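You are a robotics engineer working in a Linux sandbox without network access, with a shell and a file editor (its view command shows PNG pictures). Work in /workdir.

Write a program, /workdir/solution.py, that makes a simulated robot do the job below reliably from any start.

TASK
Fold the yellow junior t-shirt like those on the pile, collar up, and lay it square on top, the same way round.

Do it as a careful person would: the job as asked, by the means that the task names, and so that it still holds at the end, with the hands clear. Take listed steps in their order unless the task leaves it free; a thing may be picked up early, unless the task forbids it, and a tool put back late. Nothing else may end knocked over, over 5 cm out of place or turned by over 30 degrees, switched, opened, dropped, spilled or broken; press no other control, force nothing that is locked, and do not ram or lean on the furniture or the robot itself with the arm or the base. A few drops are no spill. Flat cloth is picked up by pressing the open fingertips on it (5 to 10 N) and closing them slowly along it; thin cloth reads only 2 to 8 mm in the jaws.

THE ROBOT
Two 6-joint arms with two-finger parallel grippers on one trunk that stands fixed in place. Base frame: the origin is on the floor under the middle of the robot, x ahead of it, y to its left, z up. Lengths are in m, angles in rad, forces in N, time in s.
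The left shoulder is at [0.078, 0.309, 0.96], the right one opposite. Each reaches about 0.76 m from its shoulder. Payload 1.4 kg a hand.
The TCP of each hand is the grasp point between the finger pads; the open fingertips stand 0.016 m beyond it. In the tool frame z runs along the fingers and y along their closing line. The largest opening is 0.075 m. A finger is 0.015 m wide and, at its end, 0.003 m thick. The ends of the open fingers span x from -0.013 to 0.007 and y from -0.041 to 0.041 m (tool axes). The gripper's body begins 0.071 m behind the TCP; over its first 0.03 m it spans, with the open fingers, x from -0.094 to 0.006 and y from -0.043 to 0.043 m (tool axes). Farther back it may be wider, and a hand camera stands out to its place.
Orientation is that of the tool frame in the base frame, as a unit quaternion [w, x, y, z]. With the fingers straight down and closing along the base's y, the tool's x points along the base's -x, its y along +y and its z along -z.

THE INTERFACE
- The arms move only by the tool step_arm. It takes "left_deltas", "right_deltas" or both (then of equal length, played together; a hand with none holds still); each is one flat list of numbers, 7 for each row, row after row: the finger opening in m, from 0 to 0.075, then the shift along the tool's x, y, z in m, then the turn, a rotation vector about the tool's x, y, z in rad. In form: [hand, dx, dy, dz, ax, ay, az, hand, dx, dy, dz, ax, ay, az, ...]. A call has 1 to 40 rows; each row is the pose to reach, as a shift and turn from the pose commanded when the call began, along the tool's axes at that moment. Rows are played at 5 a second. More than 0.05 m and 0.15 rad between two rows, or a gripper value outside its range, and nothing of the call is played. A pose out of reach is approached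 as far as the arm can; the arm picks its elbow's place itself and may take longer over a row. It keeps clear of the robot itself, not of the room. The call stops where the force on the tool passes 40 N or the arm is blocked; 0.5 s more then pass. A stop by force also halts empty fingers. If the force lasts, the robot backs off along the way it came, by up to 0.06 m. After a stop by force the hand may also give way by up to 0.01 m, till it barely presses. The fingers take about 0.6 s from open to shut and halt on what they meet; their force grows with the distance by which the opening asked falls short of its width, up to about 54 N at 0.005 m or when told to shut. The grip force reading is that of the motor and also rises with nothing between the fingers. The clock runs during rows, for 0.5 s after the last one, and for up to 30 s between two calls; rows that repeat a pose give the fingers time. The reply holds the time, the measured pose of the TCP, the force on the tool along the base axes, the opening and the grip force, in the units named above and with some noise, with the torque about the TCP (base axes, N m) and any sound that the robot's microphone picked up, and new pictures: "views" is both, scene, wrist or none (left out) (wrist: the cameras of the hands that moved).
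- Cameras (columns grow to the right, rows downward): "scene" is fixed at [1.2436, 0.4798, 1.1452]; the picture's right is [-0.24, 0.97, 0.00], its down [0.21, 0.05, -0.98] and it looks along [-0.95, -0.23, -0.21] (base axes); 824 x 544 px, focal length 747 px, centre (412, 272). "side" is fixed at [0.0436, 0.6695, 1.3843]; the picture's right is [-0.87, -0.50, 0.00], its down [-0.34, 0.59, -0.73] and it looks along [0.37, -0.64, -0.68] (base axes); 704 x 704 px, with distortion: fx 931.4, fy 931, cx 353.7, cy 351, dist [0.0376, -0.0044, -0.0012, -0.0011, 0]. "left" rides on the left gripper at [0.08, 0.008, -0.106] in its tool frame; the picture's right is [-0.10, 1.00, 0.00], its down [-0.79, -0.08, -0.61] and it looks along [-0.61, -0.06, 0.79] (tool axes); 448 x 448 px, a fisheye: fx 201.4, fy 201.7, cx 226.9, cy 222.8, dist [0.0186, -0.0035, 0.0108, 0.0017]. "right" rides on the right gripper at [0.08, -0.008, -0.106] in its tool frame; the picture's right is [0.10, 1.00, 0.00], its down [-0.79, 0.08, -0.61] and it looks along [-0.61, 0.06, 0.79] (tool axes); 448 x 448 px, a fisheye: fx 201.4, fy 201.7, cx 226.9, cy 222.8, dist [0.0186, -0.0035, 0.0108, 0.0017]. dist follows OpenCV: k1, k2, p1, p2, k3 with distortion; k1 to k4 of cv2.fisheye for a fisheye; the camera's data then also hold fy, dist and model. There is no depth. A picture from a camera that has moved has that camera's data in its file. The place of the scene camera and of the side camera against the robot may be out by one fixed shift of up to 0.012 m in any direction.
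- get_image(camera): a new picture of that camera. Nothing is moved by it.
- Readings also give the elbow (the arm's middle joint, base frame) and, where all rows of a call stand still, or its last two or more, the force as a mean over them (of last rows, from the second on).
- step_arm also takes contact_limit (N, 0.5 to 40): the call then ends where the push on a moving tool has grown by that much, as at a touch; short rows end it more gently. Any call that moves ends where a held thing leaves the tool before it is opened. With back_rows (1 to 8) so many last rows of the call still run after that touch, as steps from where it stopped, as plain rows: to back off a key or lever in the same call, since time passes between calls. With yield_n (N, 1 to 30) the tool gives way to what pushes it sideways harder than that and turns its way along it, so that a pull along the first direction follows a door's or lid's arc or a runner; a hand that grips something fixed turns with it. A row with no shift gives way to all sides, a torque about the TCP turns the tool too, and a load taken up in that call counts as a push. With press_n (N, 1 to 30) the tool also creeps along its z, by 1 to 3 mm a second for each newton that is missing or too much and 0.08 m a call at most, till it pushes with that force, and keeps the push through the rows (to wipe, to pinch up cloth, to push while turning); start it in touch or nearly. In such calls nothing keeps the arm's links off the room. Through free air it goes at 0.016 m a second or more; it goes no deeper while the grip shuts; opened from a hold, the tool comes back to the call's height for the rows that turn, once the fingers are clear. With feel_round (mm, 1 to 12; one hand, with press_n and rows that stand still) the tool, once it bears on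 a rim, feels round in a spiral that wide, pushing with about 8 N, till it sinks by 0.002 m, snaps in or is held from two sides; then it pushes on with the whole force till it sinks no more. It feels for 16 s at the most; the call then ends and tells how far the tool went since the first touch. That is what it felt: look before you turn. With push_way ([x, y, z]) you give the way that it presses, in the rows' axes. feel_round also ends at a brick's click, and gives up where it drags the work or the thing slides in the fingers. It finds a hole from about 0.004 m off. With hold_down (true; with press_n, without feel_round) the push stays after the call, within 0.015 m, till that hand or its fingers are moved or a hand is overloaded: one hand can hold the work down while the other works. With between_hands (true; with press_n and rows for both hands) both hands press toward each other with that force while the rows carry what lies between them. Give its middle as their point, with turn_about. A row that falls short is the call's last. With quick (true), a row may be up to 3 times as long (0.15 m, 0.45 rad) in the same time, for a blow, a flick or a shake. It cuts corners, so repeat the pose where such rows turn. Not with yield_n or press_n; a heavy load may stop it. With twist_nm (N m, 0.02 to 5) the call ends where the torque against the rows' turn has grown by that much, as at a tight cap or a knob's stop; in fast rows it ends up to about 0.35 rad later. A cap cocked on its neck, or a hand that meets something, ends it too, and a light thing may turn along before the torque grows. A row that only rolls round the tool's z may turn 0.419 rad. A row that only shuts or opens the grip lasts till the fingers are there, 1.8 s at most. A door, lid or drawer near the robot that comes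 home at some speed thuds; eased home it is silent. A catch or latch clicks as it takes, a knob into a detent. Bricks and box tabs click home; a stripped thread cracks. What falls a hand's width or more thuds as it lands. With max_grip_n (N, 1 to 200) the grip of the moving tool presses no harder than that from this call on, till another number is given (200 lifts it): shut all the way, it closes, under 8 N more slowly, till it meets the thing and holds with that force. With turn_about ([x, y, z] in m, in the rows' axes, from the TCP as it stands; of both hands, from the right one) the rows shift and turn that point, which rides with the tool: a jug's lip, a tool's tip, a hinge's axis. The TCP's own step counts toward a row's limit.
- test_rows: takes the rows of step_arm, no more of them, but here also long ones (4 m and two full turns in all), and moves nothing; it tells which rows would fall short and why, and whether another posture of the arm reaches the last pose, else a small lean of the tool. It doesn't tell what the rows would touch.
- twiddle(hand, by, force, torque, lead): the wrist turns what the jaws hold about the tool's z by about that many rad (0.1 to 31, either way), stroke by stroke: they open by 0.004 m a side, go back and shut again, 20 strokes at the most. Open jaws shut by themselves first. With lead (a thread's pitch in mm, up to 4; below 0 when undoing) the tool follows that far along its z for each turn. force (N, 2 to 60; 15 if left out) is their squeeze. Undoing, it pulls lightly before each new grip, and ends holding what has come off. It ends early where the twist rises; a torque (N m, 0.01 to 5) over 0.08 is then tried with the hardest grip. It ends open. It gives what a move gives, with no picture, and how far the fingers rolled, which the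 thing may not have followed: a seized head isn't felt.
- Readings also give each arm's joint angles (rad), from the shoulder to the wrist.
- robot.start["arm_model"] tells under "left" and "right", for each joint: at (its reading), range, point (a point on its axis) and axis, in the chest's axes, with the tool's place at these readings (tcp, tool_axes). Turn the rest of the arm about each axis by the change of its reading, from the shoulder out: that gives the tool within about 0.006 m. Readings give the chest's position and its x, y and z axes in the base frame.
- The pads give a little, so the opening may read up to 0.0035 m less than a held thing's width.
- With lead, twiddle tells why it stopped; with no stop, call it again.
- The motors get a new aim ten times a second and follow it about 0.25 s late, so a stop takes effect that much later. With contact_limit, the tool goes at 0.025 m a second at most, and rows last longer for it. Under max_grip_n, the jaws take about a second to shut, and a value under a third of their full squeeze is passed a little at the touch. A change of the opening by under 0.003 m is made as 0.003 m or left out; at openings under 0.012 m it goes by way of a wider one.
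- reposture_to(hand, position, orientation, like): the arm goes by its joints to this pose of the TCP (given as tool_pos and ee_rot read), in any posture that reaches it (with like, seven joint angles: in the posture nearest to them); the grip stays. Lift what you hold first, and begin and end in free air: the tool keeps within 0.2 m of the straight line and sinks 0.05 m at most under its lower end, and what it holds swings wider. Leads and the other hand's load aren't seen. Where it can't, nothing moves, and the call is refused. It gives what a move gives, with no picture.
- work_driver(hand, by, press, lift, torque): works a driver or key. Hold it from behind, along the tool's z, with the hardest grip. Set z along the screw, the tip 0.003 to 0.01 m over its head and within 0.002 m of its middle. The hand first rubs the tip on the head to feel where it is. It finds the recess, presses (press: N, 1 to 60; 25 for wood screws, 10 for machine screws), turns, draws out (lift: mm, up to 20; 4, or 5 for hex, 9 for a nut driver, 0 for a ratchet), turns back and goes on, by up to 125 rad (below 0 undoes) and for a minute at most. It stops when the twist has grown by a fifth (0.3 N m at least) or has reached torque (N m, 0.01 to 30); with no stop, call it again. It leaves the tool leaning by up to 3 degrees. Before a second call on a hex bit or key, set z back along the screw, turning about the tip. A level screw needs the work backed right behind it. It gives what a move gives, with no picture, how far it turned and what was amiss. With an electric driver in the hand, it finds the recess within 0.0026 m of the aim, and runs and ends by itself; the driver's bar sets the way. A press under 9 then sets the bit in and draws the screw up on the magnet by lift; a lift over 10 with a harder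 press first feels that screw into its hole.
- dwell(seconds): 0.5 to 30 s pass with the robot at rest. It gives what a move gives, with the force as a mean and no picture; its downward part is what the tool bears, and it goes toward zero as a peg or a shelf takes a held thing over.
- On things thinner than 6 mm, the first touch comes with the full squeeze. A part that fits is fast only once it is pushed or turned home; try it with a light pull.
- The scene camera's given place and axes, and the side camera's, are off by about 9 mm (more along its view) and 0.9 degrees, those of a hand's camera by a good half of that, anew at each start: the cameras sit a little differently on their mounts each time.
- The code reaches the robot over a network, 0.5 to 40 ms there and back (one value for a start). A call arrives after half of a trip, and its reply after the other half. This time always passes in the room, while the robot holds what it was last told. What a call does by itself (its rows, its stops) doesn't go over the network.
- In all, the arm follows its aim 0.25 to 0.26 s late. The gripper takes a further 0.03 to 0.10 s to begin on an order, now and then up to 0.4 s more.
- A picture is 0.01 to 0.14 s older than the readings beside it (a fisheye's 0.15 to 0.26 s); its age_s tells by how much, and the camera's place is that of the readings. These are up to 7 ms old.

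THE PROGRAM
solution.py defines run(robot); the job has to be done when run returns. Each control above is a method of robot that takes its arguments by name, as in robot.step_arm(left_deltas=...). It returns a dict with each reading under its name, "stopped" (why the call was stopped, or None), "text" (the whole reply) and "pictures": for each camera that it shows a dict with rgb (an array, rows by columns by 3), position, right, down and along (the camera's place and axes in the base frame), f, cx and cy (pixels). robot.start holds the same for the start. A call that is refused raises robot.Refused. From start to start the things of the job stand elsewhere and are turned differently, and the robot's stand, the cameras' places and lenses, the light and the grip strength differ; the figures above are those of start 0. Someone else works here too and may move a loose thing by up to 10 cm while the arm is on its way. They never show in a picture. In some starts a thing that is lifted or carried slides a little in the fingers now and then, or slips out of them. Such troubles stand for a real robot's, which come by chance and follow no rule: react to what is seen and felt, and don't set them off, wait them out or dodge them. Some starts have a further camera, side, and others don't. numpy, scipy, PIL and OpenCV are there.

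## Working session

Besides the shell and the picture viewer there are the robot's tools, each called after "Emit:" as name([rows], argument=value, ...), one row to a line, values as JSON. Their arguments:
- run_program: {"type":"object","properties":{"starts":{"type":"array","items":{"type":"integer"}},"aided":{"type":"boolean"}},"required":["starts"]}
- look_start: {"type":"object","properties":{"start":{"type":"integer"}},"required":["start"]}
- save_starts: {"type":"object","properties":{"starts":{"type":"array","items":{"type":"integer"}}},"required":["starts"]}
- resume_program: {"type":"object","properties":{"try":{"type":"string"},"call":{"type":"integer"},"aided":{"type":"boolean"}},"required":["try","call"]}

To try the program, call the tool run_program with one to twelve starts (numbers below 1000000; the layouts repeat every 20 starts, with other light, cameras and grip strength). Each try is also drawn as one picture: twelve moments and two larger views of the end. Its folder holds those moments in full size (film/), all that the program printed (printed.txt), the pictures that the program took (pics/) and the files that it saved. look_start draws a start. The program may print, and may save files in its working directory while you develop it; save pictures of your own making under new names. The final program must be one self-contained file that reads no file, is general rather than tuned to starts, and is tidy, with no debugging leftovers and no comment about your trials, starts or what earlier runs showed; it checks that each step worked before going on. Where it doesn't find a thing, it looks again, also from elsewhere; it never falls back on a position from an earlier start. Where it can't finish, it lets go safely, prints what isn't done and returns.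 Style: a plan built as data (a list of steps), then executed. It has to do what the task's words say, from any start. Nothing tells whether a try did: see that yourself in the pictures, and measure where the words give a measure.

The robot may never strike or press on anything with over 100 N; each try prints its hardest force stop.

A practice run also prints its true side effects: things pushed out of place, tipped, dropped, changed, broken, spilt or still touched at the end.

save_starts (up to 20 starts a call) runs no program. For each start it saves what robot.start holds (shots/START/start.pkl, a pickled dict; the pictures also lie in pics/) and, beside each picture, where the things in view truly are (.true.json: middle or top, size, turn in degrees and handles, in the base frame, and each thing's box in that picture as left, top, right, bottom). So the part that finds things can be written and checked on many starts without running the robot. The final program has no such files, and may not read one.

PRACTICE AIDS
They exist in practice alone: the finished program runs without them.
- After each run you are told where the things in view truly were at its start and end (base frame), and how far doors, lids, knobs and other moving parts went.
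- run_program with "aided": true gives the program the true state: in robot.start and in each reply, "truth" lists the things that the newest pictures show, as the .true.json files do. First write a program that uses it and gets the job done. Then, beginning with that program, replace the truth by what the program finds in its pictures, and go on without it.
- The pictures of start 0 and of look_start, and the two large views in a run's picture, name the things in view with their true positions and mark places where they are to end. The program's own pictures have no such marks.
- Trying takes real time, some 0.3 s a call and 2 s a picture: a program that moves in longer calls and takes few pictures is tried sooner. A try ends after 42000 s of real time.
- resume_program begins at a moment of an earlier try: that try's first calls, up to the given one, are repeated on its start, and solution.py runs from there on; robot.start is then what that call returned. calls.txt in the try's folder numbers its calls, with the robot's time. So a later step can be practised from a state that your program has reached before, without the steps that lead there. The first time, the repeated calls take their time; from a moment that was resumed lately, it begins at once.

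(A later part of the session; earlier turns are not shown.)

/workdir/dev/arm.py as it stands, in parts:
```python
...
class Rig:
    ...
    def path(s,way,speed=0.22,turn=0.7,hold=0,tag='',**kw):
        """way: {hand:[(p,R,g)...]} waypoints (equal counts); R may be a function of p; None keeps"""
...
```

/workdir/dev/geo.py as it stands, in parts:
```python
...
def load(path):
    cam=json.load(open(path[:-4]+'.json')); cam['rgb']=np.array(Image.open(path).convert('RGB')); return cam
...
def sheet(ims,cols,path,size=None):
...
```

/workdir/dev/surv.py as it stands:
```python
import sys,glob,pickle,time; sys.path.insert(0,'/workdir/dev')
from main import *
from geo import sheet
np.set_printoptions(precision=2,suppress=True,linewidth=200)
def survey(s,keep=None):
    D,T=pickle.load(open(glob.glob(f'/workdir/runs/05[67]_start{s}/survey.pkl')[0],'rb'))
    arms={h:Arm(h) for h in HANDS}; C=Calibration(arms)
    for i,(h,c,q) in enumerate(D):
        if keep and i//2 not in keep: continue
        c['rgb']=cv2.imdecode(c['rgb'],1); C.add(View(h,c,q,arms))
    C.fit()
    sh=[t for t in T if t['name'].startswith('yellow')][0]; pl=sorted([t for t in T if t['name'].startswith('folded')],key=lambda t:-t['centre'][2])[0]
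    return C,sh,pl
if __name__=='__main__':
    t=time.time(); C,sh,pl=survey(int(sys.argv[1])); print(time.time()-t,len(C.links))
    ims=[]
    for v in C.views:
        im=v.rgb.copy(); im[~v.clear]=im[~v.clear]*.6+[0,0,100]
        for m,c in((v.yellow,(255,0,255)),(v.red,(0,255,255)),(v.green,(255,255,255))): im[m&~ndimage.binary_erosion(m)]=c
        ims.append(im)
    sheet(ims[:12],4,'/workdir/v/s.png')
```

```bash
cd /workdir; cat dev/last.py dev/multi.py dev/top.py dev/geo.py dev/lay.py dev/zone.py; python3 dev/lay.py; grep -n "def span" -A14 dev/arm.py; grep -n "def grip_ori" -A22 dev/arm.py;  grep -n "def ori" -A8 dev/arm.py; grep -n "def lean" -A8 dev/arm.py
```

```text
#!/usr/bin/env python3
"""last.py RUN N cols size [regex]: the last N pictures"""
import sys,glob,re; sys.path.insert(0,'/workdir/dev')
from geo import *
a=sys.argv[1]
run=sorted(glob.glob('/workdir/runs/*'))[-1] if a=='-' else (glob.glob(f'/workdir/runs/{int(a):03d}_*')[0] if a.isdigit() else '/workdir/runs/'+a)
rx=sys.argv[5] if len(sys.argv)>5 else 'left|right|scene'
fs=[f for f in sorted(glob.glob(run+'/pics/*.png')) if re.search(rx,f.split('/')[-1])][-int(sys.argv[2]):]
ims=[]
for f in fs:
    im=np.array(Image.open(f).convert('RGB'))
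    if im.shape[0]==448: im=im[:296]
    elif im.shape[0]==im.shape[1]: im=np.pad(im,((0,0),(0,int(im.shape[0]*.51)),(0,0)))
    im=im.copy(); cv2.putText(im,f.split('/')[-1][:-4],(5,18),0,0.6,(255,0,255),2); ims.append(im)
sheet(ims,int(sys.argv[3]),'/workdir/v/s.png',int(sys.argv[4])); print(run,len(fs))
#!/usr/bin/env python3
"""multi.py runs(comma) N size [regex]: last N pictures of each run, one row each"""
import sys,glob,re; sys.path.insert(0,'/workdir/dev')
from geo import *
ims=[]; N=int(sys.argv[2]); rx=sys.argv[4] if len(sys.argv)>4 else 'left|right|scene'
for a in sys.argv[1].split(','):
    run=glob.glob(f'/workdir/runs/{int(a):03d}_*')[0]
    fs=[f for f in sorted(glob.glob(run+'/pics/*.png')) if re.search(rx,f.split('/')[-1])][-N:]
    for f in fs:
        im=np.array(Image.open(f).convert('RGB'))
        if im.shape[0]==448: im=im[:296]
        im=im.copy(); cv2.putText(im,a+':'+f.split('/')[-1][:-4],(5,18),0,0.6,(255,0,255),2); ims.append(im)
    ims+=[np.zeros((296,448,3),np.uint8)]*(N-len(fs))
sheet(ims,N,'/workdir/v/s.png',int(sys.argv[3]))
#!/usr/bin/env python3
"""top.py RUN regex x0 x1 y0 y1 res cols [z] -> v/s.png"""
import sys,glob,re; sys.path.insert(0,'/workdir/dev')
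from geo import *
run=sorted(glob.glob('/workdir/runs/*'))[-1] if sys.argv[1]=='-' else glob.glob(f'/workdir/runs/{int(sys.argv[1]):03d}_*')[0]
fs=[f for f in sorted(glob.glob(run+'/pics/*.png')) if re.search(sys.argv[2],f.split('/')[-1])]
x0,x1,y0,y1,res=map(float,sys.argv[3:8]); ims=[]; z=float(sys.argv[9]) if len(sys.argv)>9 else 0.742
for f in fs:
    im=grid(ortho(load(f),z,(x0,x1),(y0,y1),res),(x0,x1),(y0,y1),res); cv2.putText(im,f.split('/')[-1][:-4],(25,30),0,0.6,(255,0,255),2); ims.append(im)
sheet(ims,int(sys.argv[8]),'/workdir/v/s.png'); print(run,len(fs))
import numpy as np, cv2, json, pickle, glob
from PIL import Image
def project(cam, P):
    P=np.asarray(P,float)
    d=P-np.asarray(cam['position'])
    x=d@np.asarray(cam['right']); y=d@np.asarray(cam['down']); z=d@np.asarray(cam['along'])
    f=cam['f']; fy=cam.get('fy',f)
    if cam.get('model')=='fisheye':
        r=np.hypot(x,y)+1e-12; th=np.arctan2(r,z); k=cam['dist']; t2=th*th
        td=th*(1+t2*(k[0]+t2*(k[1]+t2*(k[2]+t2*k[3]))))
        u=cam['cx']+f*td*x/r; v=cam['cy']+fy*td*y/r
        ok=th<1.13
    else:
        zz=np.maximum(z,1e-3); a=x/zz; b=y/zz
        ok=(z>0.01)&(a*a+b*b<1.2)
        if 'dist' in cam:
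            k1,k2,p1,p2,k3=cam['dist']; r2=a*a+b*b; s=1+r2*(k1+r2*(k2+r2*k3))
            a,b=a*s+2*p1*a*b+p2*(r2+2*a*a), b*s+p1*(r2+2*b*b)+2*p2*a*b
        u=cam['cx']+f*a; v=cam['cy']+fy*b
    return np.stack([u,v],-1),ok
def load(path):
    cam=json.load(open(path[:-4]+'.json')); cam['rgb']=np.array(Image.open(path).convert('RGB')); return cam
def ortho(cam,z=0.74,xr=(0,1.0),yr=(-0.7,0.7),res=0.002):
    xs=np.arange(xr[1],xr[0],-res); ys=np.arange(yr[1],yr[0],-res)
    X,Y=np.meshgrid(xs,ys,indexing='ij')
    uv,ok=project(cam,np.stack([X,Y,np.full_like(X,z)],-1))
    uv[~ok]=-10
    return cv2.remap(cam['rgb'],uv[...,0].astype('f4'),uv[...,1].astype('f4'),cv2.INTER_LINEAR)
def grid(im,xr,yr,res,step=0.1,col=(255,0,255)):
    im=im.copy()
    for x in np.arange(np.ceil(xr[0]/step)*step,xr[1]+1e-6,step):
        for y in np.arange(np.ceil(yr[0]/step)*step,yr[1]+1e-6,step):
            cv2.drawMarker(im,(int(round((yr[1]-y)/res)),int(round((xr[1]-x)/res))),col,cv2.MARKER_CROSS,5,1)
        cv2.putText(im,'%.1f'%x,(2,int((xr[1]-x)/res)+4),0,0.35,(255,255,255),1)
    for y in np.arange(np.ceil(yr[0]/step)*step,yr[1]+1e-6,step):
        cv2.putText(im,'%.1f'%y,(int((yr[1]-y)/res)-10,10),0,0.35,(255,255,255),1)
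    return im
def sheet(ims,cols,path,size=None):
    if size: ims=[cv2.resize(i,(size,int(round(size*i.shape[0]/i.shape[1]))),interpolation=cv2.INTER_AREA if i.shape[1]>size else cv2.INTER_CUBIC) for i in ims]
    h=max(i.shape[0] for i in ims); w=max(i.shape[1] for i in ims)
    W=np.zeros((h*((len(ims)+cols-1)//cols),w*cols,3),np.uint8)
    for k,i in enumerate(ims):
        if i.ndim==2: i=np.dstack([i]*3)
        W[k//cols*h:k//cols*h+i.shape[0],k%cols*w:k%cols*w+i.shape[1]]=i
    Image.fromarray(W).save(path)
import json,glob,numpy as np
def layout(s):
    T=[]
    for f in glob.glob(f'/workdir/shots/{s}/pics/*.true.json'): T+=json.load(open(f))['things']
    sh=[t for t in T if t['name'].startswith('yellow')][0]
    pl=sorted([t for t in T if t['name'].startswith('folded')],key=lambda t:-t['centre'][2]); pl=pl[0] if pl else None
    return sh,pl,T
if __name__=='__main__':
  for s in range(20):
    sh,pl,T=layout(s)
    if pl is None: print(s,'heap',sh['centre'],'no pile in view'); continue
    c=np.array(pl['centre'][:2]); a=np.radians(pl['yaw']+90); u=np.array([np.cos(a),np.sin(a)]); v=np.array([-u[1],u[0]])
    K={'nl':c-.11*u+.085*v,'fl':c+.11*u+.085*v,'nr':c-.11*u-.085*v,'fr':c+.11*u-.085*v}
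    L=np.array([.06,.3]); R=np.array([.06,-.3])
    sg=[t['centre'][:2] for t in T if 'sign' in t['name']]
    print(s,'heap',sh['centre'][:2],'pile',c,'dir %d'%np.degrees(a),'| L:',' '.join('%s %.2f'%(k,np.linalg.norm(p-L)) for k,p in K.items()),'| R:',' '.join('%s %.2f'%(k,np.linalg.norm(p-R)) for k,p in K.items()),sg[:1])
import sys; sys.path.insert(0,'/workdir/dev')
from arm import *
def pair_cost(w,floor=TABLE,gap=.025):
    """least leans for a two-hand pose: returns worst deviation (deg), shortfall"""
    LM=[leaned(h,p[None],R[None]) for h,(p,R,g) in zip(HANDS,w)]
    C=[];B=[]
    for h,(p,R,g),(L,m) in zip(HANDS,w,LM):
        L=L[0]; m=m[0]; dev=Rot.from_matrix(R.T@L).magnitude()
        low=(p+np.einsum('nij,kj->nki',L,PROBES[[0,2,3,4]]-TIP))[...,2].min(1)-floor-.015
        c=dev+30*np.maximum(0,.1-m)+100*np.maximum(0,-low); k=np.argsort(c)[:18]
        C.append(c[k]); B.append(balls(h,np.tile(p,(18,1)),L[k]))
    G=(np.linalg.norm(B[0][:,None,:,None]-B[1][None,:,None],axis=-1)-BALLS[:,4,None]-BALLS[None,:,4]).min((2,3))
    return np.degrees((np.maximum(C[0][:,None],C[1][None])+100*np.maximum(0,gap-G)).min())
def tilted(w,axis,phi): 
    T=Rot.from_rotvec(axis*phi).as_matrix(); return [(p,T@R,g) for p,R,g in w]
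def half(M,th):
    u=unit(th); S=lambda a,h:span(M+a*u,th,.27,TABLE+h)
    return [pair_cost(S(a,h)) for a,h in ((.155,.41),(-.16,.2),(.075,.017))]
def sidep(M,th):
    v=unit(th+np.pi/2); return pair_cost(span(M+.095*v,th-np.pi/2,.165,TABLE,rad(22)))
def lay(B,th,phi):
    u=unit(th); v=unit(th+np.pi/2); F=lambda l,h:span(B+l*v,th-np.pi/2,.17,.802+h,rad(22))
    return [pair_cost(F(.02,.29)),pair_cost(F(-.13,.15)),pair_cost(tilted(F(.07,.025),-u,phi))]
if __name__=='__main__':
    w=tilted(span(V(0,0,0),0,.2,0),-unit(np.pi/2),rad(30)); print(w[0][1][:,2])
    for x in (.42,.47,.52):
        print('A x',x,'(drag start, near, end | side pinch)')
        for y in (0,.05,.1,.15,.2):
            print(' y %.2f'%y,' '.join('%d:[%3d %3d %3d|%3d]'%(t,*np.minimum(999,half(V(x,y,0),rad(t))),min(999,sidep(V(x,y,0),rad(t)))) for t in (0,10,20,30,45,60)))
    for x in (.38,.43,.48,.53):
        print('B x',x,'(hang, far, end)')
        for y in (-.1,-.15,-.2,-.25,-.3):
            print(' y %.2f'%y,' '.join('%d:[%3d %3d %3d]'%(t,*np.minimum(999,lay(V(x,y,0),rad(t),rad(50)))) for t in (20,30,45,60,75,90)))
0 heap [0.365, 0.343] pile [0.538 0.168] dir 55 | L: nl 0.39 fl 0.47 nr 0.56 fr 0.62 | R: nl 0.55 fl 0.77 nr 0.59 fr 0.80 []
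1 heap [0.387, -0.19] pile [ 0.47  -0.466] dir 7 | L: nl 0.75 fl 0.84 nr 0.92 fr 0.99 | R: nl 0.31 fl 0.51 nr 0.41 fr 0.58 []
2 heap [0.389, 0.029] pile [ 0.436 -0.319] dir -24 | L: nl 0.59 fl 0.78 nr 0.70 fr 0.86 | R: nl 0.33 fl 0.51 nr 0.25 fr 0.46 []
3 heap [0.59, -0.16] pile [ 0.514 -0.533] dir -12 | L: nl 0.81 fl 0.97 nr 0.95 fr 1.09 | R: nl 0.39 fl 0.60 nr 0.44 fr 0.64 []
4 heap [0.45, 0.074, 0.77] no pile in view
5 heap [0.426, -0.106] pile [ 0.467 -0.351] dir 12 | L: nl 0.65 fl 0.74 nr 0.82 fr 0.89 | R: nl 0.28 fl 0.50 nr 0.35 fr 0.54 []
6 heap [0.441, 0.092, 0.77] no pile in view
7 heap [0.558, 0.028] pile [ 0.557 -0.33 ] dir -13 | L: nl 0.66 fl 0.85 nr 0.78 fr 0.94 | R: nl 0.42 fl 0.62 nr 0.38 fr 0.60 []
8 heap [0.572, -0.162] pile [ 0.553 -0.465] dir -25 | L: nl 0.77 fl 0.97 nr 0.87 fr 1.05 | R: nl 0.43 fl 0.64 nr 0.41 fr 0.63 []
9 heap [0.399, -0.022] pile [ 0.393 -0.268] dir 13 | L: nl 0.55 fl 0.62 nr 0.72 fr 0.78 | R: nl 0.23 fl 0.44 nr 0.26 fr 0.46 []
10 heap [0.37, -0.038] pile [ 0.43  -0.311] dir -2 | L: nl 0.58 fl 0.72 nr 0.74 fr 0.85 | R: nl 0.27 fl 0.49 nr 0.27 fr 0.49 []
11 heap [0.518, -0.159] pile [ 0.543 -0.444] dir 31 | L: nl 0.81 fl 0.81 nr 0.97 fr 0.98 | R: nl 0.37 fl 0.53 nr 0.51 fr 0.64 []
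12 heap [0.428, -0.197] pile [ 0.477 -0.478] dir 4 | L: nl 0.76 fl 0.86 nr 0.93 fr 1.01 | R: nl 0.32 fl 0.53 nr 0.41 fr 0.59 []
13 heap [0.534, 0.145] pile [ 0.504 -0.154] dir -14 | L: nl 0.50 fl 0.70 nr 0.60 fr 0.77 | R: nl 0.44 fl 0.61 nr 0.33 fr 0.53 []
14 heap [0.286, -0.206] pile [ 0.291 -0.421] dir 13 | L: nl 0.67 fl 0.69 nr 0.84 fr 0.86 | R: nl 0.12 fl 0.32 nr 0.27 fr 0.40 []
15 heap [0.314, -0.119] pile [ 0.392 -0.386] dir 32 | L: nl 0.70 fl 0.67 nr 0.86 fr 0.84 | R: nl 0.21 fl 0.38 nr 0.36 fr 0.48 []
16 heap [0.409, -0.032] pile [ 0.485 -0.338] dir -4 | L: nl 0.63 fl 0.78 nr 0.78 fr 0.90 | R: nl 0.33 fl 0.54 nr 0.33 fr 0.54 []
17 heap [0.344, -0.024] pile [ 0.467 -0.224] dir 14 | L: nl 0.55 fl 0.64 nr 0.71 fr 0.79 | R: nl 0.31 fl 0.53 nr 0.32 fr 0.54 []
18 heap [0.371, 0.094] pile [ 0.639 -0.129] dir 71 | L: nl 0.69 fl 0.61 nr 0.84 fr 0.78 | R: nl 0.47 fl 0.61 nr 0.62 fr 0.74 []
19 heap [0.517, -0.099] pile [ 0.451 -0.468] dir -28 | L: nl 0.72 fl 0.91 nr 0.83 fr 1.00 | R: nl 0.34 fl 0.55 nr 0.32 fr 0.54 []
331:def span(c,ahead,d,z,tilt=0,g=0):
332-    """both hands d apart across the direction 'ahead', cameras outward"""
333-    return [(V(c[0],c[1],z)+s*d/2*unit(ahead+np.pi/2),ori(ahead-s*np.pi/2,tilt),g) for s in (1,-1)]
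334-def glide(r,T,speed=.22,views='none',tag='glide',hold=0):
335-    """joint-space move"""
336-    rows={}; Q={}; n=1
337-    for h,(p,R,g) in T.items():
338-        R=feasible(h,np.array([p],float),R[None])[0][0]
339-        a,b=ik(h,*r.cmd[h])[0],ik(h,np.array(p,float),R)[0]; Q[h]=(a,b,g)
340-        F=[fk(h,a+(b-a)*k/20) for k in range(21)]
341-        n=max(n,20*max(max(np.linalg.norm(x[0]-y[0])/(speed/5),Rot.from_matrix(x[1].T@y[1]).magnitude()/.135) for x,y in zip(F,F[1:])))
342-    n=int(np.ceil(n))
343-    for h,(a,b,g) in Q.items(): rows[h]=[(*fk(h,a+(b-a)*min(1,k/n)),g) for k in range(1,n+1+hold)]
344-    for a in range(0,n+hold,40):
345-        o=r.send({h:x[a:a+40] for h,x in rows.items()},tag,views=views if a+40>=n+hold else 'none')
50:def grip_ori(hand,p,yaw,side=True,margin=0.12,zs=(-0.025,0.05)):
51-    """orientation near 'fingers down' with yaw, leaning about the closing line first"""
52-    C=[(abs(a)+2.5*abs(b),rz(yaw)@ry(-a)@rx(b)@DOWN) for a in rad(np.arange(-50,39,2.)) for b in rad(np.arange(-40,41,4.) if side else [0])]
53-    Rs=np.array([c[1] for c in C]); cost=np.array([c[0] for c in C])
54-    m=np.minimum.reduce([ik(hand,np.array([p[0],p[1],p[2]+dz]),Rs)[1] for dz in zs])
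55-    k=np.argmin(cost+20*np.maximum(0,margin-m)); log('   grip_ori',hand,np.round(p,3),'cost %.2f margin %.2f'%(cost[k],m[k]))
56-    return Rs[k]
57-def log(*a):
58-    with open('log.txt','a') as f: print(*a,file=f)
59-class Rig:
60-    def __init__(s,robot,verbose=True):
61-        s.robot=robot; s.verbose=verbose; s.last=robot.start; s.n=0; s.tr=None
62-        s.cmd={h:s.pose(h) for h in HANDS}
63-        s.g={h:(robot.start[h+'_opening'] if robot.start[h+'_finger_force']<5 else 0.0) for h in HANDS}
64-        s.restore()
65-    def pose(s,h):
66-        R=quat_R(s.last[h+'_ee_rot']); return np.array(s.last[h+'_tool_pos'])+R@TIP,R
67-    def keep(s):
68-        import pickle
69-        with open('state.pkl','ab') as f: pickle.dump((s.last['clock'],s.pose('left')[0],s.pose('right')[0],s.cmd,s.g),f)
70-    def restore(s):
71-        import pickle,glob
72-        if s.last.get('clock',0)==0: return
--
214:def grip_ori(hand,p,yaw,side=True,margin=0.12,zs=(-0.025,0.05)):
215-    C=[(abs(a)+2.5*abs(b),rz(yaw)@ry(-a)@rx(b)@DOWN) for a in rad(np.arange(-50,39,2.)) for b in rad(np.arange(-40,41,4.) if side else [0])]
216-    Rs=np.array([c[1] for c in C]); cost=np.array([c[0] for c in C])
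217-    m=np.minimum.reduce([room(hand,np.tile([p[0],p[1],p[2]+dz],(len(Rs),1)),Rs) for dz in zs])
218-    k=np.argmin(cost+20*np.maximum(0,margin-m)); log('   grip_ori',hand,np.round(p,3),'cost %.2f margin %.2f'%(cost[k],m[k]))
219-    return Rs[k]
220-def pinch2(r,spots,g=0.04,depth=0.018,z=TABLE,views='wrist',jump=True,n=4,above=0.07):
221-    """spots {hand:(centre, R)}; symmetric"""
222-    S={h:(np.array([p[0],p[1],z]),R) for h,(p,R) in spots.items()}
223-    for h,(c,R) in S.items():
224-        if jump: r.jump(h,c+[0,0,above],R)
225-    r.path({h:[(c+[0,0,0.025],R,g)] for h,(c,R) in S.items()},tag='hover',hold=1)
226-    off={h:(r.pose(h)[0]-r.cmd[h][0])*[1,1,1] for h in S}
227-    r.path({h:[(c-off[h]+[0,0,-depth],R,g)] for h,(c,R) in S.items()},speed=0.1,tag='press',views=views)
228-    r.send({h:[(c-off[h]+[0,0,-depth+0.001*k],R,max(0,g*(1-k/n))) for k in range(1,n+3)] for h,(c,R) in S.items()},'close',views=views)
229-    return {h:r.last[h+'_opening'] for h in S}
230-def release(r,hands,g=0.03,up=0.05,back=None):
231-    r.send({h:[(r.cmd[h][0]+[0,0,0.001*k],r.cmd[h][1],g) for k in range(1,4)] for h in hands},'open')
232-    track(r,{h:[(r.cmd[h][0]+[0,0,up]+(back[h] if back else 0),None,g)] for h in hands},tag='up')
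233-def pinch3(r,spots,g=0.035,depth=0.015,z=TABLE,views='none',jump=True,above=0.07,slide=None):
234-    S={h:(np.array([p[0],p[1],z]),R) for h,(p,R) in spots.items()}
235-    for h,(c,R) in S.items():
236-        if jump: r.jump(h,c+[0,0,above],R)
14:def ori(yaw=0,tilt=0,toward=None):
15-    """fingers down with the camera behind (seen along yaw), then the tips swung by tilt toward the heading 'toward'"""
16-    toward=yaw if toward is None else toward
17-    return rz(toward)@ry(-tilt)@rz(yaw-toward)@DOWN
18-def ik(hand,p,R):
19-    """joints (heading, shoulder, elbow, pitch, yaw, roll) and margin; vectorised"""
20-    p=np.asarray(p,float); R=np.asarray(R)
21-    W=p-R@TCP-BASE[hand]
22-    hd=np.arctan2(W[...,1],W[...,0]); c,s=np.cos(hd),np.sin(hd)
43:def lean(hand,p,yaw,least=0,margin=0.08):
44-    """least outward tilt that reaches p"""
45-    hd=heading(hand,p)
46-    T=np.arange(least,rad(110),rad(1.5))
47-    Rs=np.array([ori(yaw,t,hd) for t in T]); m=ik(hand,np.array(p),Rs)[1]
48-    k=np.argmax(m>margin) if (m>margin).any() else np.argmax(m)
49-    return Rs[k]
50-def grip_ori(hand,p,yaw,side=True,margin=0.12,zs=(-0.025,0.05)):
51-    """orientation near 'fingers down' with yaw, leaning about the closing line first"""
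--
287:def leaned(hand,P,R):
288-    d=P-BASE[hand]; hd=np.arctan2(d[:,1],d[:,0]); ax=np.stack([np.sin(hd),-np.cos(hd),0*hd],-1)
289-    L=Rot.from_rotvec((ax[:,None]*LEANS[None,:,None]).reshape(-1,3)).as_matrix().reshape(len(P),len(LEANS),3,3)@R[:,None]
290-    PP=np.broadcast_to(P[:,None],L.shape[:2]+(3,))
291-    roll=ik(hand,PP,L)[0][...,5]; ex=np.clip(roll,-1.93,1.93)-roll
292-    L=L@Rot.from_rotvec(np.outer(ex.ravel(),[0,0,1])).as_matrix().reshape(L.shape)
293-    return L,room(hand,PP,L)
294-def duet(r,W,speed=0.2,turn=0.65,hold=0,tag='',gap=0.025,dry=False,**kw):
295-    """both hands through waypoints [(left,right)], each (p,R,g); leans as needed for reach and for the gap"""
```

```bash
cd /workdir; for r in 004 014 031 032 045 054 055; do echo $r; ls runs/${r}_start16 runs/${r}_start16/pics | tr '\n' ' ' | sed 's/[0-9]*_[a-z]*.json//g'; echo; done; cat runs/004_start16/log.txt | cut -c1-400 | head -30
```

```text
004
runs/004_start16: calls.txt film film.png log.txt pics printed.txt solution.py  runs/004_start16/pics:  000_left.png  000_right.png  000_scene.png  000_side.png  002_left.png  003_left.png  004_left.png  006_left.png  008_right.png  009_right.png  011_right.png  013_left.png  013_right.png  013_scene.png  014_left.png  014_right.png  014_scene.png  015_side.png 
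014
runs/014_start16: calls.txt film film.png log.txt pics printed.txt solution.py state.pkl  runs/014_start16/pics:  017_side.png  024_left.png  024_right.png  024_scene.png 
031
runs/031_start16: calls.txt film film.png log.txt pics printed.txt solution.py state.pkl  runs/031_start16/pics:  023_left.png  023_right.png  023_scene.png  027_left.png  027_right.png  028_left.png  028_right.png  030_scene.png  031_side.png  034_scene.png  037_left.png  037_right.png  037_scene.png 
032
runs/032_start16: calls.txt film film.png log.txt pics printed.txt solution.py state.pkl  runs/032_start16/pics:  040_left.png  040_right.png  040_scene.png  044_left.png  044_right.png  046_left.png  046_right.png  047_scene.png  048_scene.png  049_side.png  050_scene.png  053_left.png  053_right.png  053_scene.png 
045
runs/045_start16: calls.txt film film.png log.txt pics printed.txt solution.py state.pkl  runs/045_start16/pics:  052_scene.png  058_left.png  058_right.png  058_scene.png  067_left.png  067_right.png  067_scene.png  068_left.png  068_right.png  068_scene.png  069_left.png  069_right.png  069_scene.png  070_left.png  070_right.png  070_scene.png  073_left.png  073_right.png  073_scene.png 
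054
runs/054_start16: calls.txt film film.png log.txt pics printed.txt solution.py state.pkl  runs/054_start16/pics:  060_left.png  060_right.png  060_scene.png  065_right.png  065_scene.png  070_right.png  070_scene.png  076_left.png  076_right.png  076_scene.png 
055
runs/055_start16: calls.txt film film.png log.txt pics printed.txt solution.py state.pkl  runs/055_start16/pics:  078_left.png  078_right.png  078_scene.png  080_left.png  080_right.png  080_scene.png  081_left.png  081_right.png  081_scene.png  082_left.png  082_right.png  082_scene.png  083_left.png  083_right.png  083_scene.png  086_left.png  086_right.png  086_scene.png 
[1]  t=2.2 real=1 rows=8 stop=None
     left [0.358 0.073 0.872] err [0. 3. 3.] rot 0.8 F [-5.1, 4.8, -0.1] open 0.05 0.1
      T own [[0.375, -0.045, 0.742], [0.421, -0.053, 0.742], [0.47, -0.1, 0.741], [0.378, 0.058, 0.741]] neck [0.466, 0.0, 0.741] open 0.21 top 0.843
[2]  t=3.3 real=4 rows=3 stop=None
     left [0.361 0.067 0.784] err [ 3. -3.  8.] rot 0.8 F [-0.1, 0.6, 2.5] open 0.05 0.0
      T own [[0.375, -0.045, 0.742], [0.421, -0.053, 0.742], [0.47, -0.1, 0.741], [0.378, 0.058, 0.741]] neck [0.466, 0.0, 0.741] open 0.21 top 0.827
[3] press t=4.8 real=11 rows=5 stop=None
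     left [0.361 0.066 0.76 ] err [ 3. -4. -5.] rot 0.8 F [0.03, 0.69, 2.75] open 0.05 0.0
      T own [[0.375, -0.045, 0.742], [0.421, -0.053, 0.741], [0.47, -0.1, 0.741], [0.378, 0.058, 0.741]] neck [0.466, 0.0, 0.741] open 0.21 top 0.814
[4] close t=16.8 real=88 rows=6 stop=None
     left [0.36  0.066 0.758] err [-1. -1. -2.] rot 0.3 F [-1.07, 0.93, 8.23] open 0.004 16.5
      T own [[0.376, -0.044, 0.742], [0.422, -0.053, 0.741], [0.47, -0.1, 0.741], [0.369, 0.046, 0.741]] neck [0.467, 0.0, 0.742] open 0.2 top 0.813
[5]  t=17.9 real=9 rows=3 stop=None
     left [0.36  0.151 0.828] err [  2.   1. -22.] rot 0.5 F [3.2, -2.7, -1.3] open 0.004 15.9
      T own [[0.367, -0.021, 0.741], [0.418, -0.045, 0.742], [0.47, -0.1, 0.741], [0.369, 0.131, 0.811]] neck [0.455, 0.017, 0.742] open 0.25 top 0.828
[6]  t=19.4 real=10 rows=5 stop=None
     right [ 0.47  -0.095  0.869] err [ 0.  5. -1.] rot 0.5 F [-10.5, -5.1, -1.7] open 0.05 0.0
      T own [[0.367, -0.021, 0.741], [0.418, -0.045, 0.742], [0.47, -0.1, 0.741], [0.369, 0.132, 0.811]] neck [0.455, 0.017, 0.742] open 0.25 top 0.828
[7]  t=20.4 real=7 rows=2 stop=None
     right [ 0.473 -0.095  0.793] err [3. 5. 8.] rot 1.4 F [1.7, 0.7, 1.7] open 0.05 0.1
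[8] press t=21.9 real=12 rows=5 stop=None
     right [ 0.473 -0.095  0.762] err [ 3.  5. -4.] rot 1.1 F [-0.96, -0.22, 2.81] open 0.05 0.1
      T own [[0.367, -0.021, 0.741], [0.418, -0.046, 0.741], [0.47, -0.101, 0.741], [0.369, 0.132, 0.811]] neck [0.455, 0.017, 0.742] open 0.25 top 0.828
[9] close t=38.0 real=140 rows=6 stop=None
     right [ 0.471 -0.093  0.759] err [-2.  2. -2.] rot 0.7 F [-3.83, -1.1, 7.92] open 0.0086 8.8
      T own [[0.367, -0.021, 0.741], [0.418, -0.046, 0.741], [0.471, -0.099, 0.744], [0.368, 0.133, 0.811]] neck [0.455, 0.017, 0.743] open 0.26 top 0.828
[10]  t=40.0 real=22 rows=7 stop=None
     left [0.414 0.168 0.894] err [ -6.  -2. -26.] rot 2.4 F [0.5, -0.7, -0.9] open 0.004 16.0
     right [ 0.421 -0.167  0.894] err [  1.   3. -27.] rot 2.0 F [3.6, 1.8, -0.7] open 0.005 48.2
      T own [[0.369, -0.021, 0.741], [0.416, -0.062, 0.741], [0.423, -0.171, 0.874], [0.431, 0.159, 0.883]] neck [0.468, -0.033, 0.753] open 0.28 top 0.902
```

View /workdir/start0/pics/000_side.png

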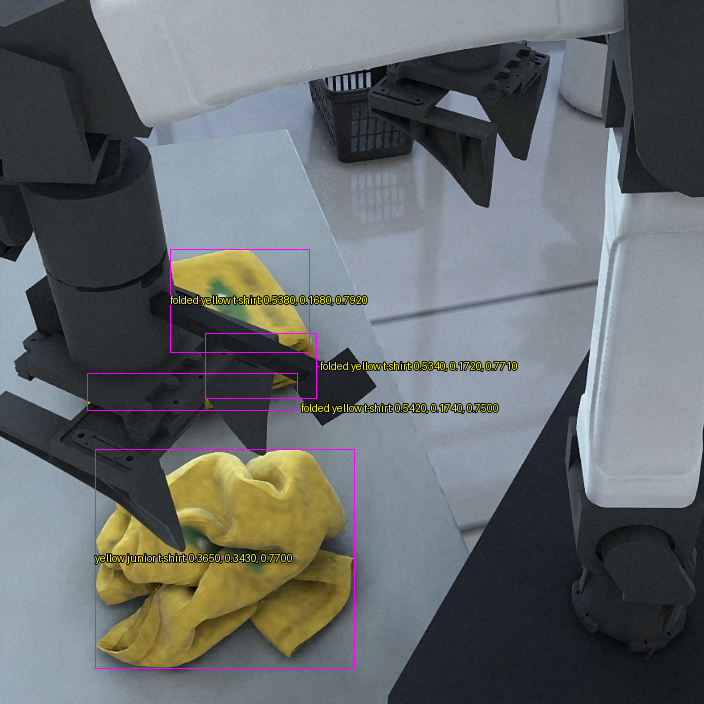

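```bash
cd /workdir; cat > /tmp/a.py <<'E'
import sys; sys.path.insert(0,'/workdir/dev')
from geo import *
F=['004_start16/pics/014_scene','014_start16/pics/024_scene','031_start16/pics/030_scene','031_start16/pics/037_scene','032_start16/pics/048_scene','045_start16/pics/058_scene','055_start16/pics/078_scene','055_start16/pics/086_scene']
ims=[np.array(Image.open(f'runs/{f}.png').convert('RGB'))[80:544,150:750] for f in F]
sheet(ims,4,'/workdir/v/s.png',450)
F=['014_start16/pics/024_left','014_start16/pics/024_right','031_start16/pics/037_left','031_start16/pics/037_right','045_start16/pics/058_left','045_start16/pics/058_right','055_start16/pics/086_left','055_start16/pics/086_right']
ims=[np.array(Image.open(f'runs/{f}.png').convert('RGB'))[:330] for f in F]
sheet(ims,4,'/workdir/v/s2.png',448)
E
python3 /tmp/a.py
```

```text
(no output)
```

View /workdir/v/s.png

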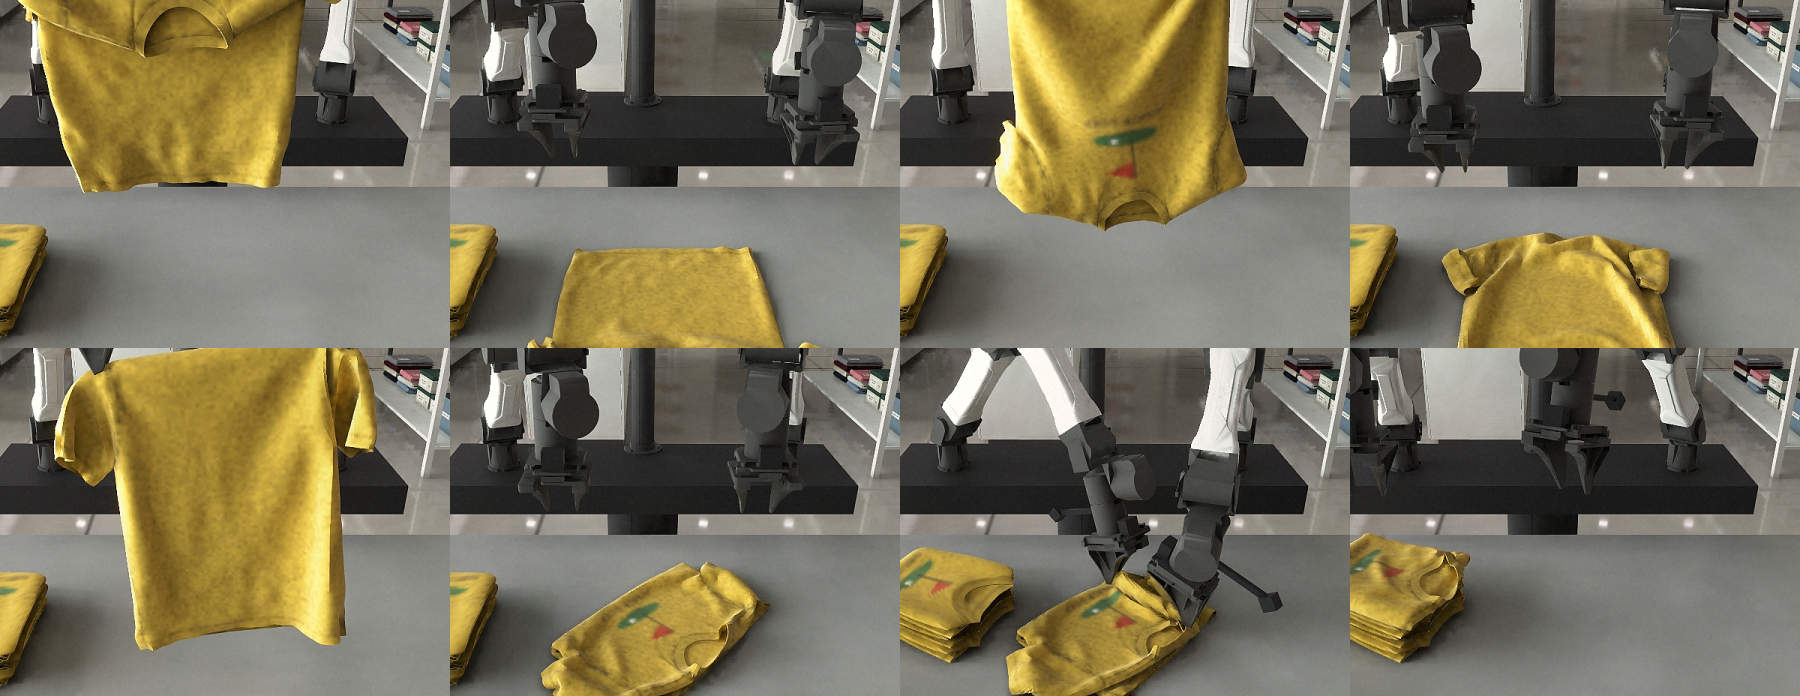

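View /workdir/v/s2.png

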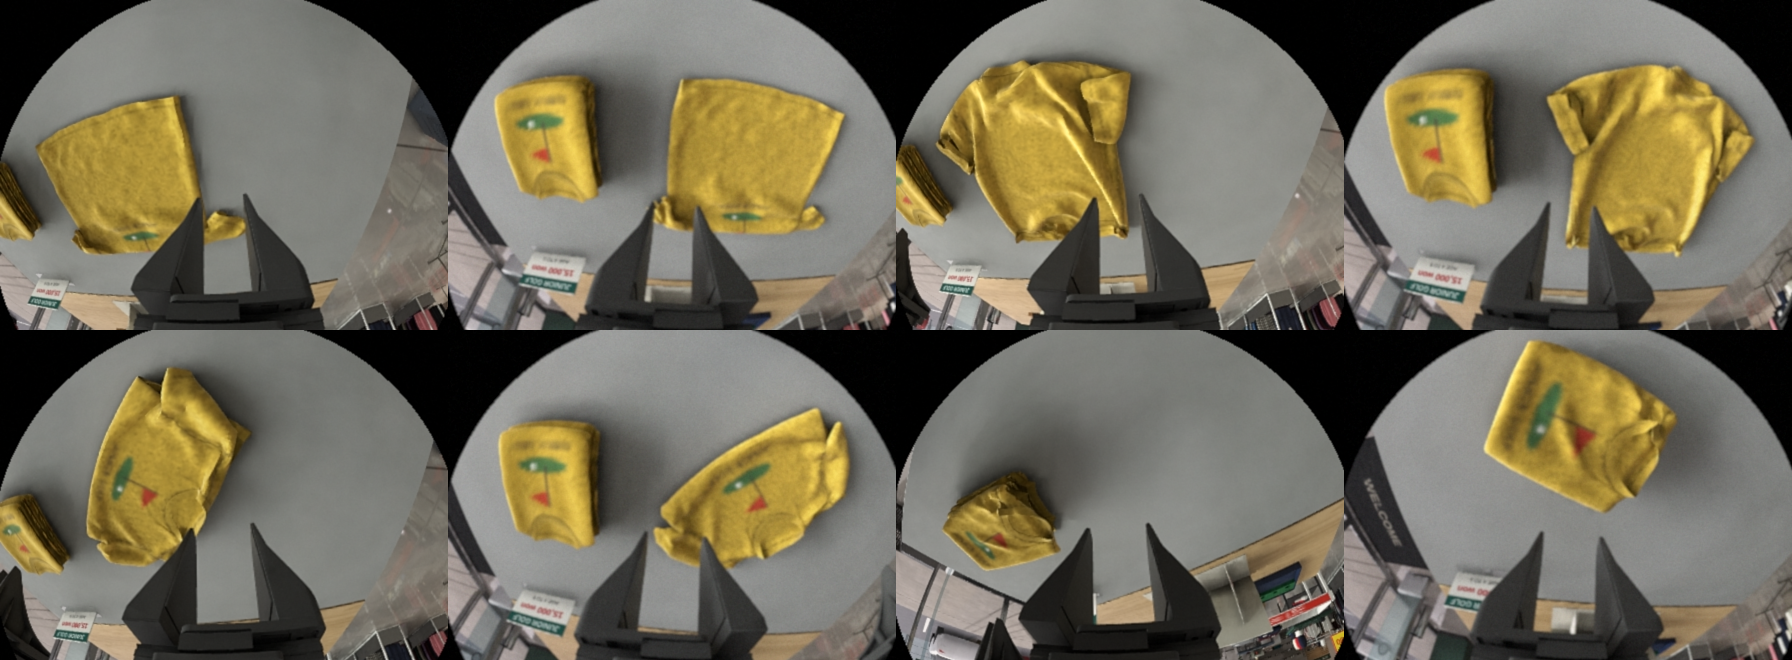

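```bash
cd /workdir; tail -3 runs/055_start16/log.txt | cut -c1-900; cat dev/t_top.py; python3 - <<'E'
import pickle,glob
D,T=pickle.load(open(glob.glob('/workdir/runs/056_start0/survey.pkl')[0],'rb'))
for t in T: print(t)
print(D[0][1].keys())
E
cd dev; python3 zone.py
```

```text
     left [0.44  0.05  0.973] err [-0. -0.  3.] rot 0.9 F [-1.7, 0.8, -0.3] open 0.0396 0.0
     right [ 0.47  -0.251  0.982] err [ 0. -1.  2.] rot 1.1 F [-7.6, -0.4, -3.7] open 0.0402 0.0
{'name': 'yellow junior t-shirt', 'centre': [0.421, -0.251, 0.816], 'corners': [[0.364, -0.13, 0.82], [0.307, -0.32, 0.829], [0.449, -0.372, 0.835], [0.546, -0.191, 0.812]], 'top_z': 0.842, 'own_corners': [[0.457, -0.168, 0.804], [0.497, -0.178, 0.805], [0.405, -0.214, 0.803], [0.465, -0.237, 0.815]], 'lies_open': 0.28, 'neck': [0.454, -0.137, 0.819]}
from surv import *
ims=[]
for s in (16,9,0,15):
    C,sh,pl=survey(s); c=np.array(pl['centre']); R=turn(2,rad(pl['yaw']+90))
    v=min([v for v in C.views if v.sample(v.clear,(c+np.array([[[.12,.1,0],[.12,-.1,0],[-.12,.1,0],[-.12,-.1,0]]])@R.T)).min()>.9] or C.views,key=lambda v:np.linalg.norm((v.position-c)[:2]))
    a,b=np.meshgrid(np.arange(.15,-.15,-.0007),np.arange(.15,-.15,-.0007),indexing='ij')
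    im=v.sample(v.rgb,at(c,.793)+np.stack([a,b,0*a],-1)@R.T).astype('u1').copy()
    P=lambda a,b:(int((.15-b)/.0007),int((.15-a)/.0007))
    cv2.rectangle(im,P(.1145,.0945),P(-.1145,-.0945),(255,0,255),1); cv2.drawMarker(im,P(0,0),(0,0,255)); ims.append(im); print(((v.position-c)@R).round(2),pl)
sheet(ims,4,'/workdir/v/s.png')
{'name': 'yellow junior t-shirt', 'centre': [0.365, 0.343, 0.77], 'corners': [[0.267, 0.39, 0.745], [0.31, 0.263, 0.756], [0.478, 0.335, 0.75], [0.397, 0.456, 0.747]], 'top_z': 0.843, 'own_corners': [[0.351, 0.309, 0.742], [0.389, 0.337, 0.742], [0.456, 0.342, 0.741], [0.277, 0.381, 0.741]], 'lies_open': 0.21, 'neck': [0.379, 0.406, 0.741]}
{'name': 'folded yellow t-shirt', 'centre': [0.538, 0.168, 0.792], 'size': [0.189, 0.229, 0.021], 'yaw': -35.0, 'tilt': 0, 'foot_top_z': [0.782, 0.802]}
{'name': 'folded yellow t-shirt', 'centre': [0.534, 0.172, 0.771], 'size': [0.189, 0.229, 0.021], 'yaw': -33.0, 'tilt': 0, 'foot_top_z': [0.758, 0.783]}
{'name': 'folded yellow t-shirt', 'centre': [0.542, 0.174, 0.75], 'size': [0.189, 0.229, 0.021], 'yaw': -36.0, 'tilt': 0, 'foot_top_z': [0.738, 0.762]}
{'name': 'yellow junior t-shirt', 'centre': [0.365, 0.343, 0.77], 'corners': [[0.267, 0.39, 0.745], [0.31, 0.263, 0.756], [0.478, 0.335, 0.75], [0.397, 0.456, 0.747]], 'top_z': 0.843, 'own_corners': [[0.351, 0.309, 0.742], [0.389, 0.337, 0.742], [0.456, 0.342, 0.741], [0.277, 0.381, 0.741]], 'lies_open': 0.21, 'neck': [0.379, 0.406, 0.741]}
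{'name': 'folded yellow t-shirt', 'centre': [0.538, 0.168, 0.792], 'size': [0.189, 0.229, 0.021], 'yaw': -35.0, 'tilt': 0, 'foot_top_z': [0.782, 0.802]}
{'name': 'folded yellow t-shirt', 'centre': [0.534, 0.172, 0.771], 'size': [0.189, 0.229, 0.021], 'yaw': -33.0, 'tilt': 0, 'foot_top_z': [0.758, 0.783]}
{'name': 'folded yellow t-shirt', 'centre': [0.542, 0.174, 0.75], 'size': [0.189, 0.229, 0.021], 'yaw': -36.0, 'tilt': 0, 'foot_top_z': [0.738, 0.762]}
{'name': 'yellow junior t-shirt', 'centre': [0.365, 0.343, 0.77], 'corners': [[0.267, 0.39, 0.745], [0.31, 0.263, 0.756], [0.478, 0.335, 0.75], [0.397, 0.456, 0.747]], 'top_z': 0.843, 'own_corners': [[0.351, 0.309, 0.742], [0.389, 0.337, 0.742], [0.456, 0.342, 0.741], [0.277, 0.381, 0.741]], 'lies_open': 0.21, 'neck': [0.379, 0.406, 0.741]}
{'name': 'folded yellow t-shirt', 'centre': [0.538, 0.168, 0.792], 'size': [0.189, 0.229, 0.021], 'yaw': -35.0, 'tilt': 0, 'foot_top_z': [0.782, 0.802]}
{'name': 'folded yellow t-shirt', 'centre': [0.534, 0.172, 0.771], 'size': [0.189, 0.229, 0.021], 'yaw': -33.0, 'tilt': 0, 'foot_top_z': [0.758, 0.783]}
{'name': 'folded yellow t-shirt', 'centre': [0.542, 0.174, 0.75], 'size': [0.189, 0.229, 0.021], 'yaw': -36.0, 'tilt': 0, 'foot_top_z': [0.738, 0.762]}
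dict_keys(['position', 'right', 'down', 'along', 'f', 'cx', 'cy', 'fy', 'dist', 'model', 'age_s', 'rgb'])
[ 5.00000000e-01 -3.06161700e-17 -8.66025404e-01]
A x 0.42 (drag start, near, end | side pinch)
 y 0.00 0:[ 48  53   0| 47] 10:[ 51  38   0| 38] 20:[ 57 128   0| 29] 30:[ 57 174   6| 19] 45:[ 63 467   9|  3] 60:[ 63 569  16|  0]
 y 0.05 0:[ 51  36   0| 52] 10:[ 57  11   3| 43] 20:[ 59  72   6| 34] 30:[ 62  88  12| 25] 45:[ 69 431  15| 10] 60:[ 72 481  21|  0]
 y 0.10 0:[ 57   4   3| 57] 10:[ 59  12   9| 49] 20:[ 66  29  12| 41] 30:[ 69  51  17| 32] 45:[ 75 375  24| 17] 60:[ 81 415  27|  1]
 y 0.15 0:[ 59  12  12| 63] 10:[ 66   8  14| 55] 20:[ 71  15  20| 65] 30:[ 75  18  24| 39] 45:[ 84 226  30| 25] 60:[134 391  36| 10]
 y 0.20 0:[ 66  71  18| 68] 10:[ 72   9  24| 88] 20:[ 78  13  27|135] 30:[ 87  15  33| 87] 45:[222 102  39| 32] 60:[601 343  48| 18]
A x 0.47 (drag start, near, end | side pinch)
 y 0.00 0:[ 57   0   3| 50] 10:[ 59   0   6| 40] 20:[ 62   0  11| 31] 30:[ 66   0  14| 21] 45:[ 72   6  21|  6] 60:[ 75  37  25|  0]
 y 0.05 0:[ 59   0   9| 54] 10:[ 62   0  12| 45] 20:[ 69   0  14| 36] 30:[ 72   0  21| 27] 45:[ 77   0  26| 12] 60:[ 84  17  30|  0]
 y 0.10 0:[ 62   0  12| 59] 10:[ 69   0  17| 50] 20:[ 74   0  21| 42] 30:[ 78   0  26| 33] 45:[ 90   0  33| 18] 60:[209  13  39|  2]
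 y 0.15 0:[ 69   3  18| 64] 10:[ 75   0  24| 56] 20:[ 81   0  29| 47] 30:[ 90   0  32| 39] 45:[307   3  41| 25] 60:[628  11  48| 10]
 y 0.20 0:[ 75   6  26| 70] 10:[ 81   6  29| 61] 20:[ 90   6  35| 53] 30:[246   6  42| 45] 45:[722   6  53| 32] 60:[999  12 200| 17]
A x 0.52 (drag start, near, end | side pinch)
 y 0.00 0:[ 65   0  11| 56] 10:[ 69   0  18| 45] 20:[ 74   0  20| 34] 30:[ 77   0  26| 23] 45:[ 84   8  29|  7] 60:[ 93  26  37|  0]
 y 0.05 0:[ 69   0  17| 59] 10:[ 72   0  21| 49] 20:[ 77   0  27| 38] 30:[ 84   0  30| 28] 45:[139   3  35| 13] 60:[371  21  45|  0]
 y 0.10 0:[ 72   0  24| 63] 10:[ 77   0  27| 53] 20:[ 86   0  33| 43] 30:[100   3  35| 33] 45:[476   6  45| 19] 60:[742  18  54|  3]
 y 0.15 0:[ 77   6  29| 68] 10:[ 87   3  33| 58] 20:[102   3  39| 48] 30:[420   6  45| 39] 45:[845   9  57| 25] 60:[999  17 298| 10]
 y 0.20 0:[ 84   9  35| 72] 10:[ 99   9  42| 63] 20:[418   9  48| 53] 30:[786   9  57| 44] 45:[999  14 331| 31] 60:[999  21 711| 16]
B x 0.38 (hang, far, end)
 y -0.10 20:[223  49 485] 30:[100  45 333] 45:[ 29  39  93] 60:[ 24  33 230] 75:[ 17  23  39] 90:[ 14  12 119]
 y -0.15 20:[218  56 278] 30:[100  53 167] 45:[ 35  48 101] 60:[ 26  39  45] 75:[ 21  29  35] 90:[ 21  18  91]
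 y -0.20 20:[213  69  47] 30:[100  62  45] 45:[ 39  53  61] 60:[ 33  45  39] 75:[ 26  36  32] 90:[ 24  23  46]
 y -0.25 20:[210  97  42] 30:[136  78  77] 45:[ 45  65  39] 60:[ 39  53  35] 75:[ 33  41  33] 90:[ 27  30  63]
 y -0.30 20:[226 669  69] 30:[160 512  40] 45:[ 53 188  39] 60:[ 45  66  32] 75:[ 39  51  33] 90:[ 36  39 119]
B x 0.43 (hang, far, end)
 y -0.10 20:[ 48  57  19] 30:[ 43  53  17] 45:[ 36  48  12] 60:[ 29  41   0] 75:[ 24  33   0] 90:[ 18  21   3]
 y -0.15 20:[ 51  67  14] 30:[ 47  62  14] 45:[ 42  57   9] 60:[ 33  47   0] 75:[ 27  36   5] 90:[ 21  27   5]
 y -0.20 20:[ 57  83   9] 30:[ 53  77  14] 45:[ 48  66   9] 60:[ 39  53   3] 75:[ 33  45  12] 90:[ 26  33   5]
 y -0.25 20:[ 64 501   9] 30:[ 59 376  14] 45:[ 53  95   8] 60:[ 45  65  12] 75:[ 39  51  12] 90:[ 33  39   0]
 y -0.30 20:[ 74 999   8] 30:[ 69 914  12] 45:[ 59 614   8] 60:[ 51 214  12] 75:[ 45  62   8] 90:[ 39  48  10]
B x 0.48 (hang, far, end)
 y -0.10 20:[ 54  66  20] 30:[ 51  65  11] 45:[ 45  59   0] 60:[ 36  51   0] 75:[ 29  42   0] 90:[ 24  29   0]
 y -0.15 20:[ 59  81  16] 30:[ 55  77   6] 45:[ 48  68   0] 60:[ 42  57   0] 75:[ 35  48   0] 90:[ 29  36   0]
 y -0.20 20:[ 66 415  12] 30:[ 62 323   2] 45:[ 53  90   0] 60:[ 45  68   0] 75:[ 39  53   0] 90:[ 33  42   0]
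 y -0.25 20:[ 72 931   8] 30:[ 69 825   0] 45:[ 59 566   0] 60:[ 51 204   0] 75:[ 45  66   0] 90:[ 39  48   0]
 y -0.30 20:[ 82 999   7] 30:[ 78 999   0] 45:[ 69 999   0] 60:[ 59 684   3] 75:[ 51 217   0] 90:[ 48  59   3]
B x 0.53 (hang, far, end)
 y -0.10 20:[ 62  83  21] 30:[ 57  79  13] 45:[ 50  72   0] 60:[ 45  63   0] 75:[ 39  51   0] 90:[ 30  42   0]
 y -0.15 20:[ 68 407  17] 30:[ 63 355   8] 45:[ 56 167   0] 60:[ 48  72   0] 75:[ 42  59   0] 90:[ 36  45   0]
 y -0.20 20:[ 74 885  14] 30:[ 71 814   4] 45:[ 62 600   0] 60:[ 53 277   0] 75:[ 48  69   0] 90:[ 42  54   0]
 y -0.25 20:[ 84 999  11] 30:[ 78 999   1] 45:[ 68 999   0] 60:[ 59 713   0] 75:[ 51 276   0] 90:[ 47  63   0]
 y -0.30 20:[158 999  19] 30:[ 92 999   5] 45:[ 78 999   0] 60:[ 68 999   0] 75:[ 59 721   0] 90:[ 53 200   0]
```

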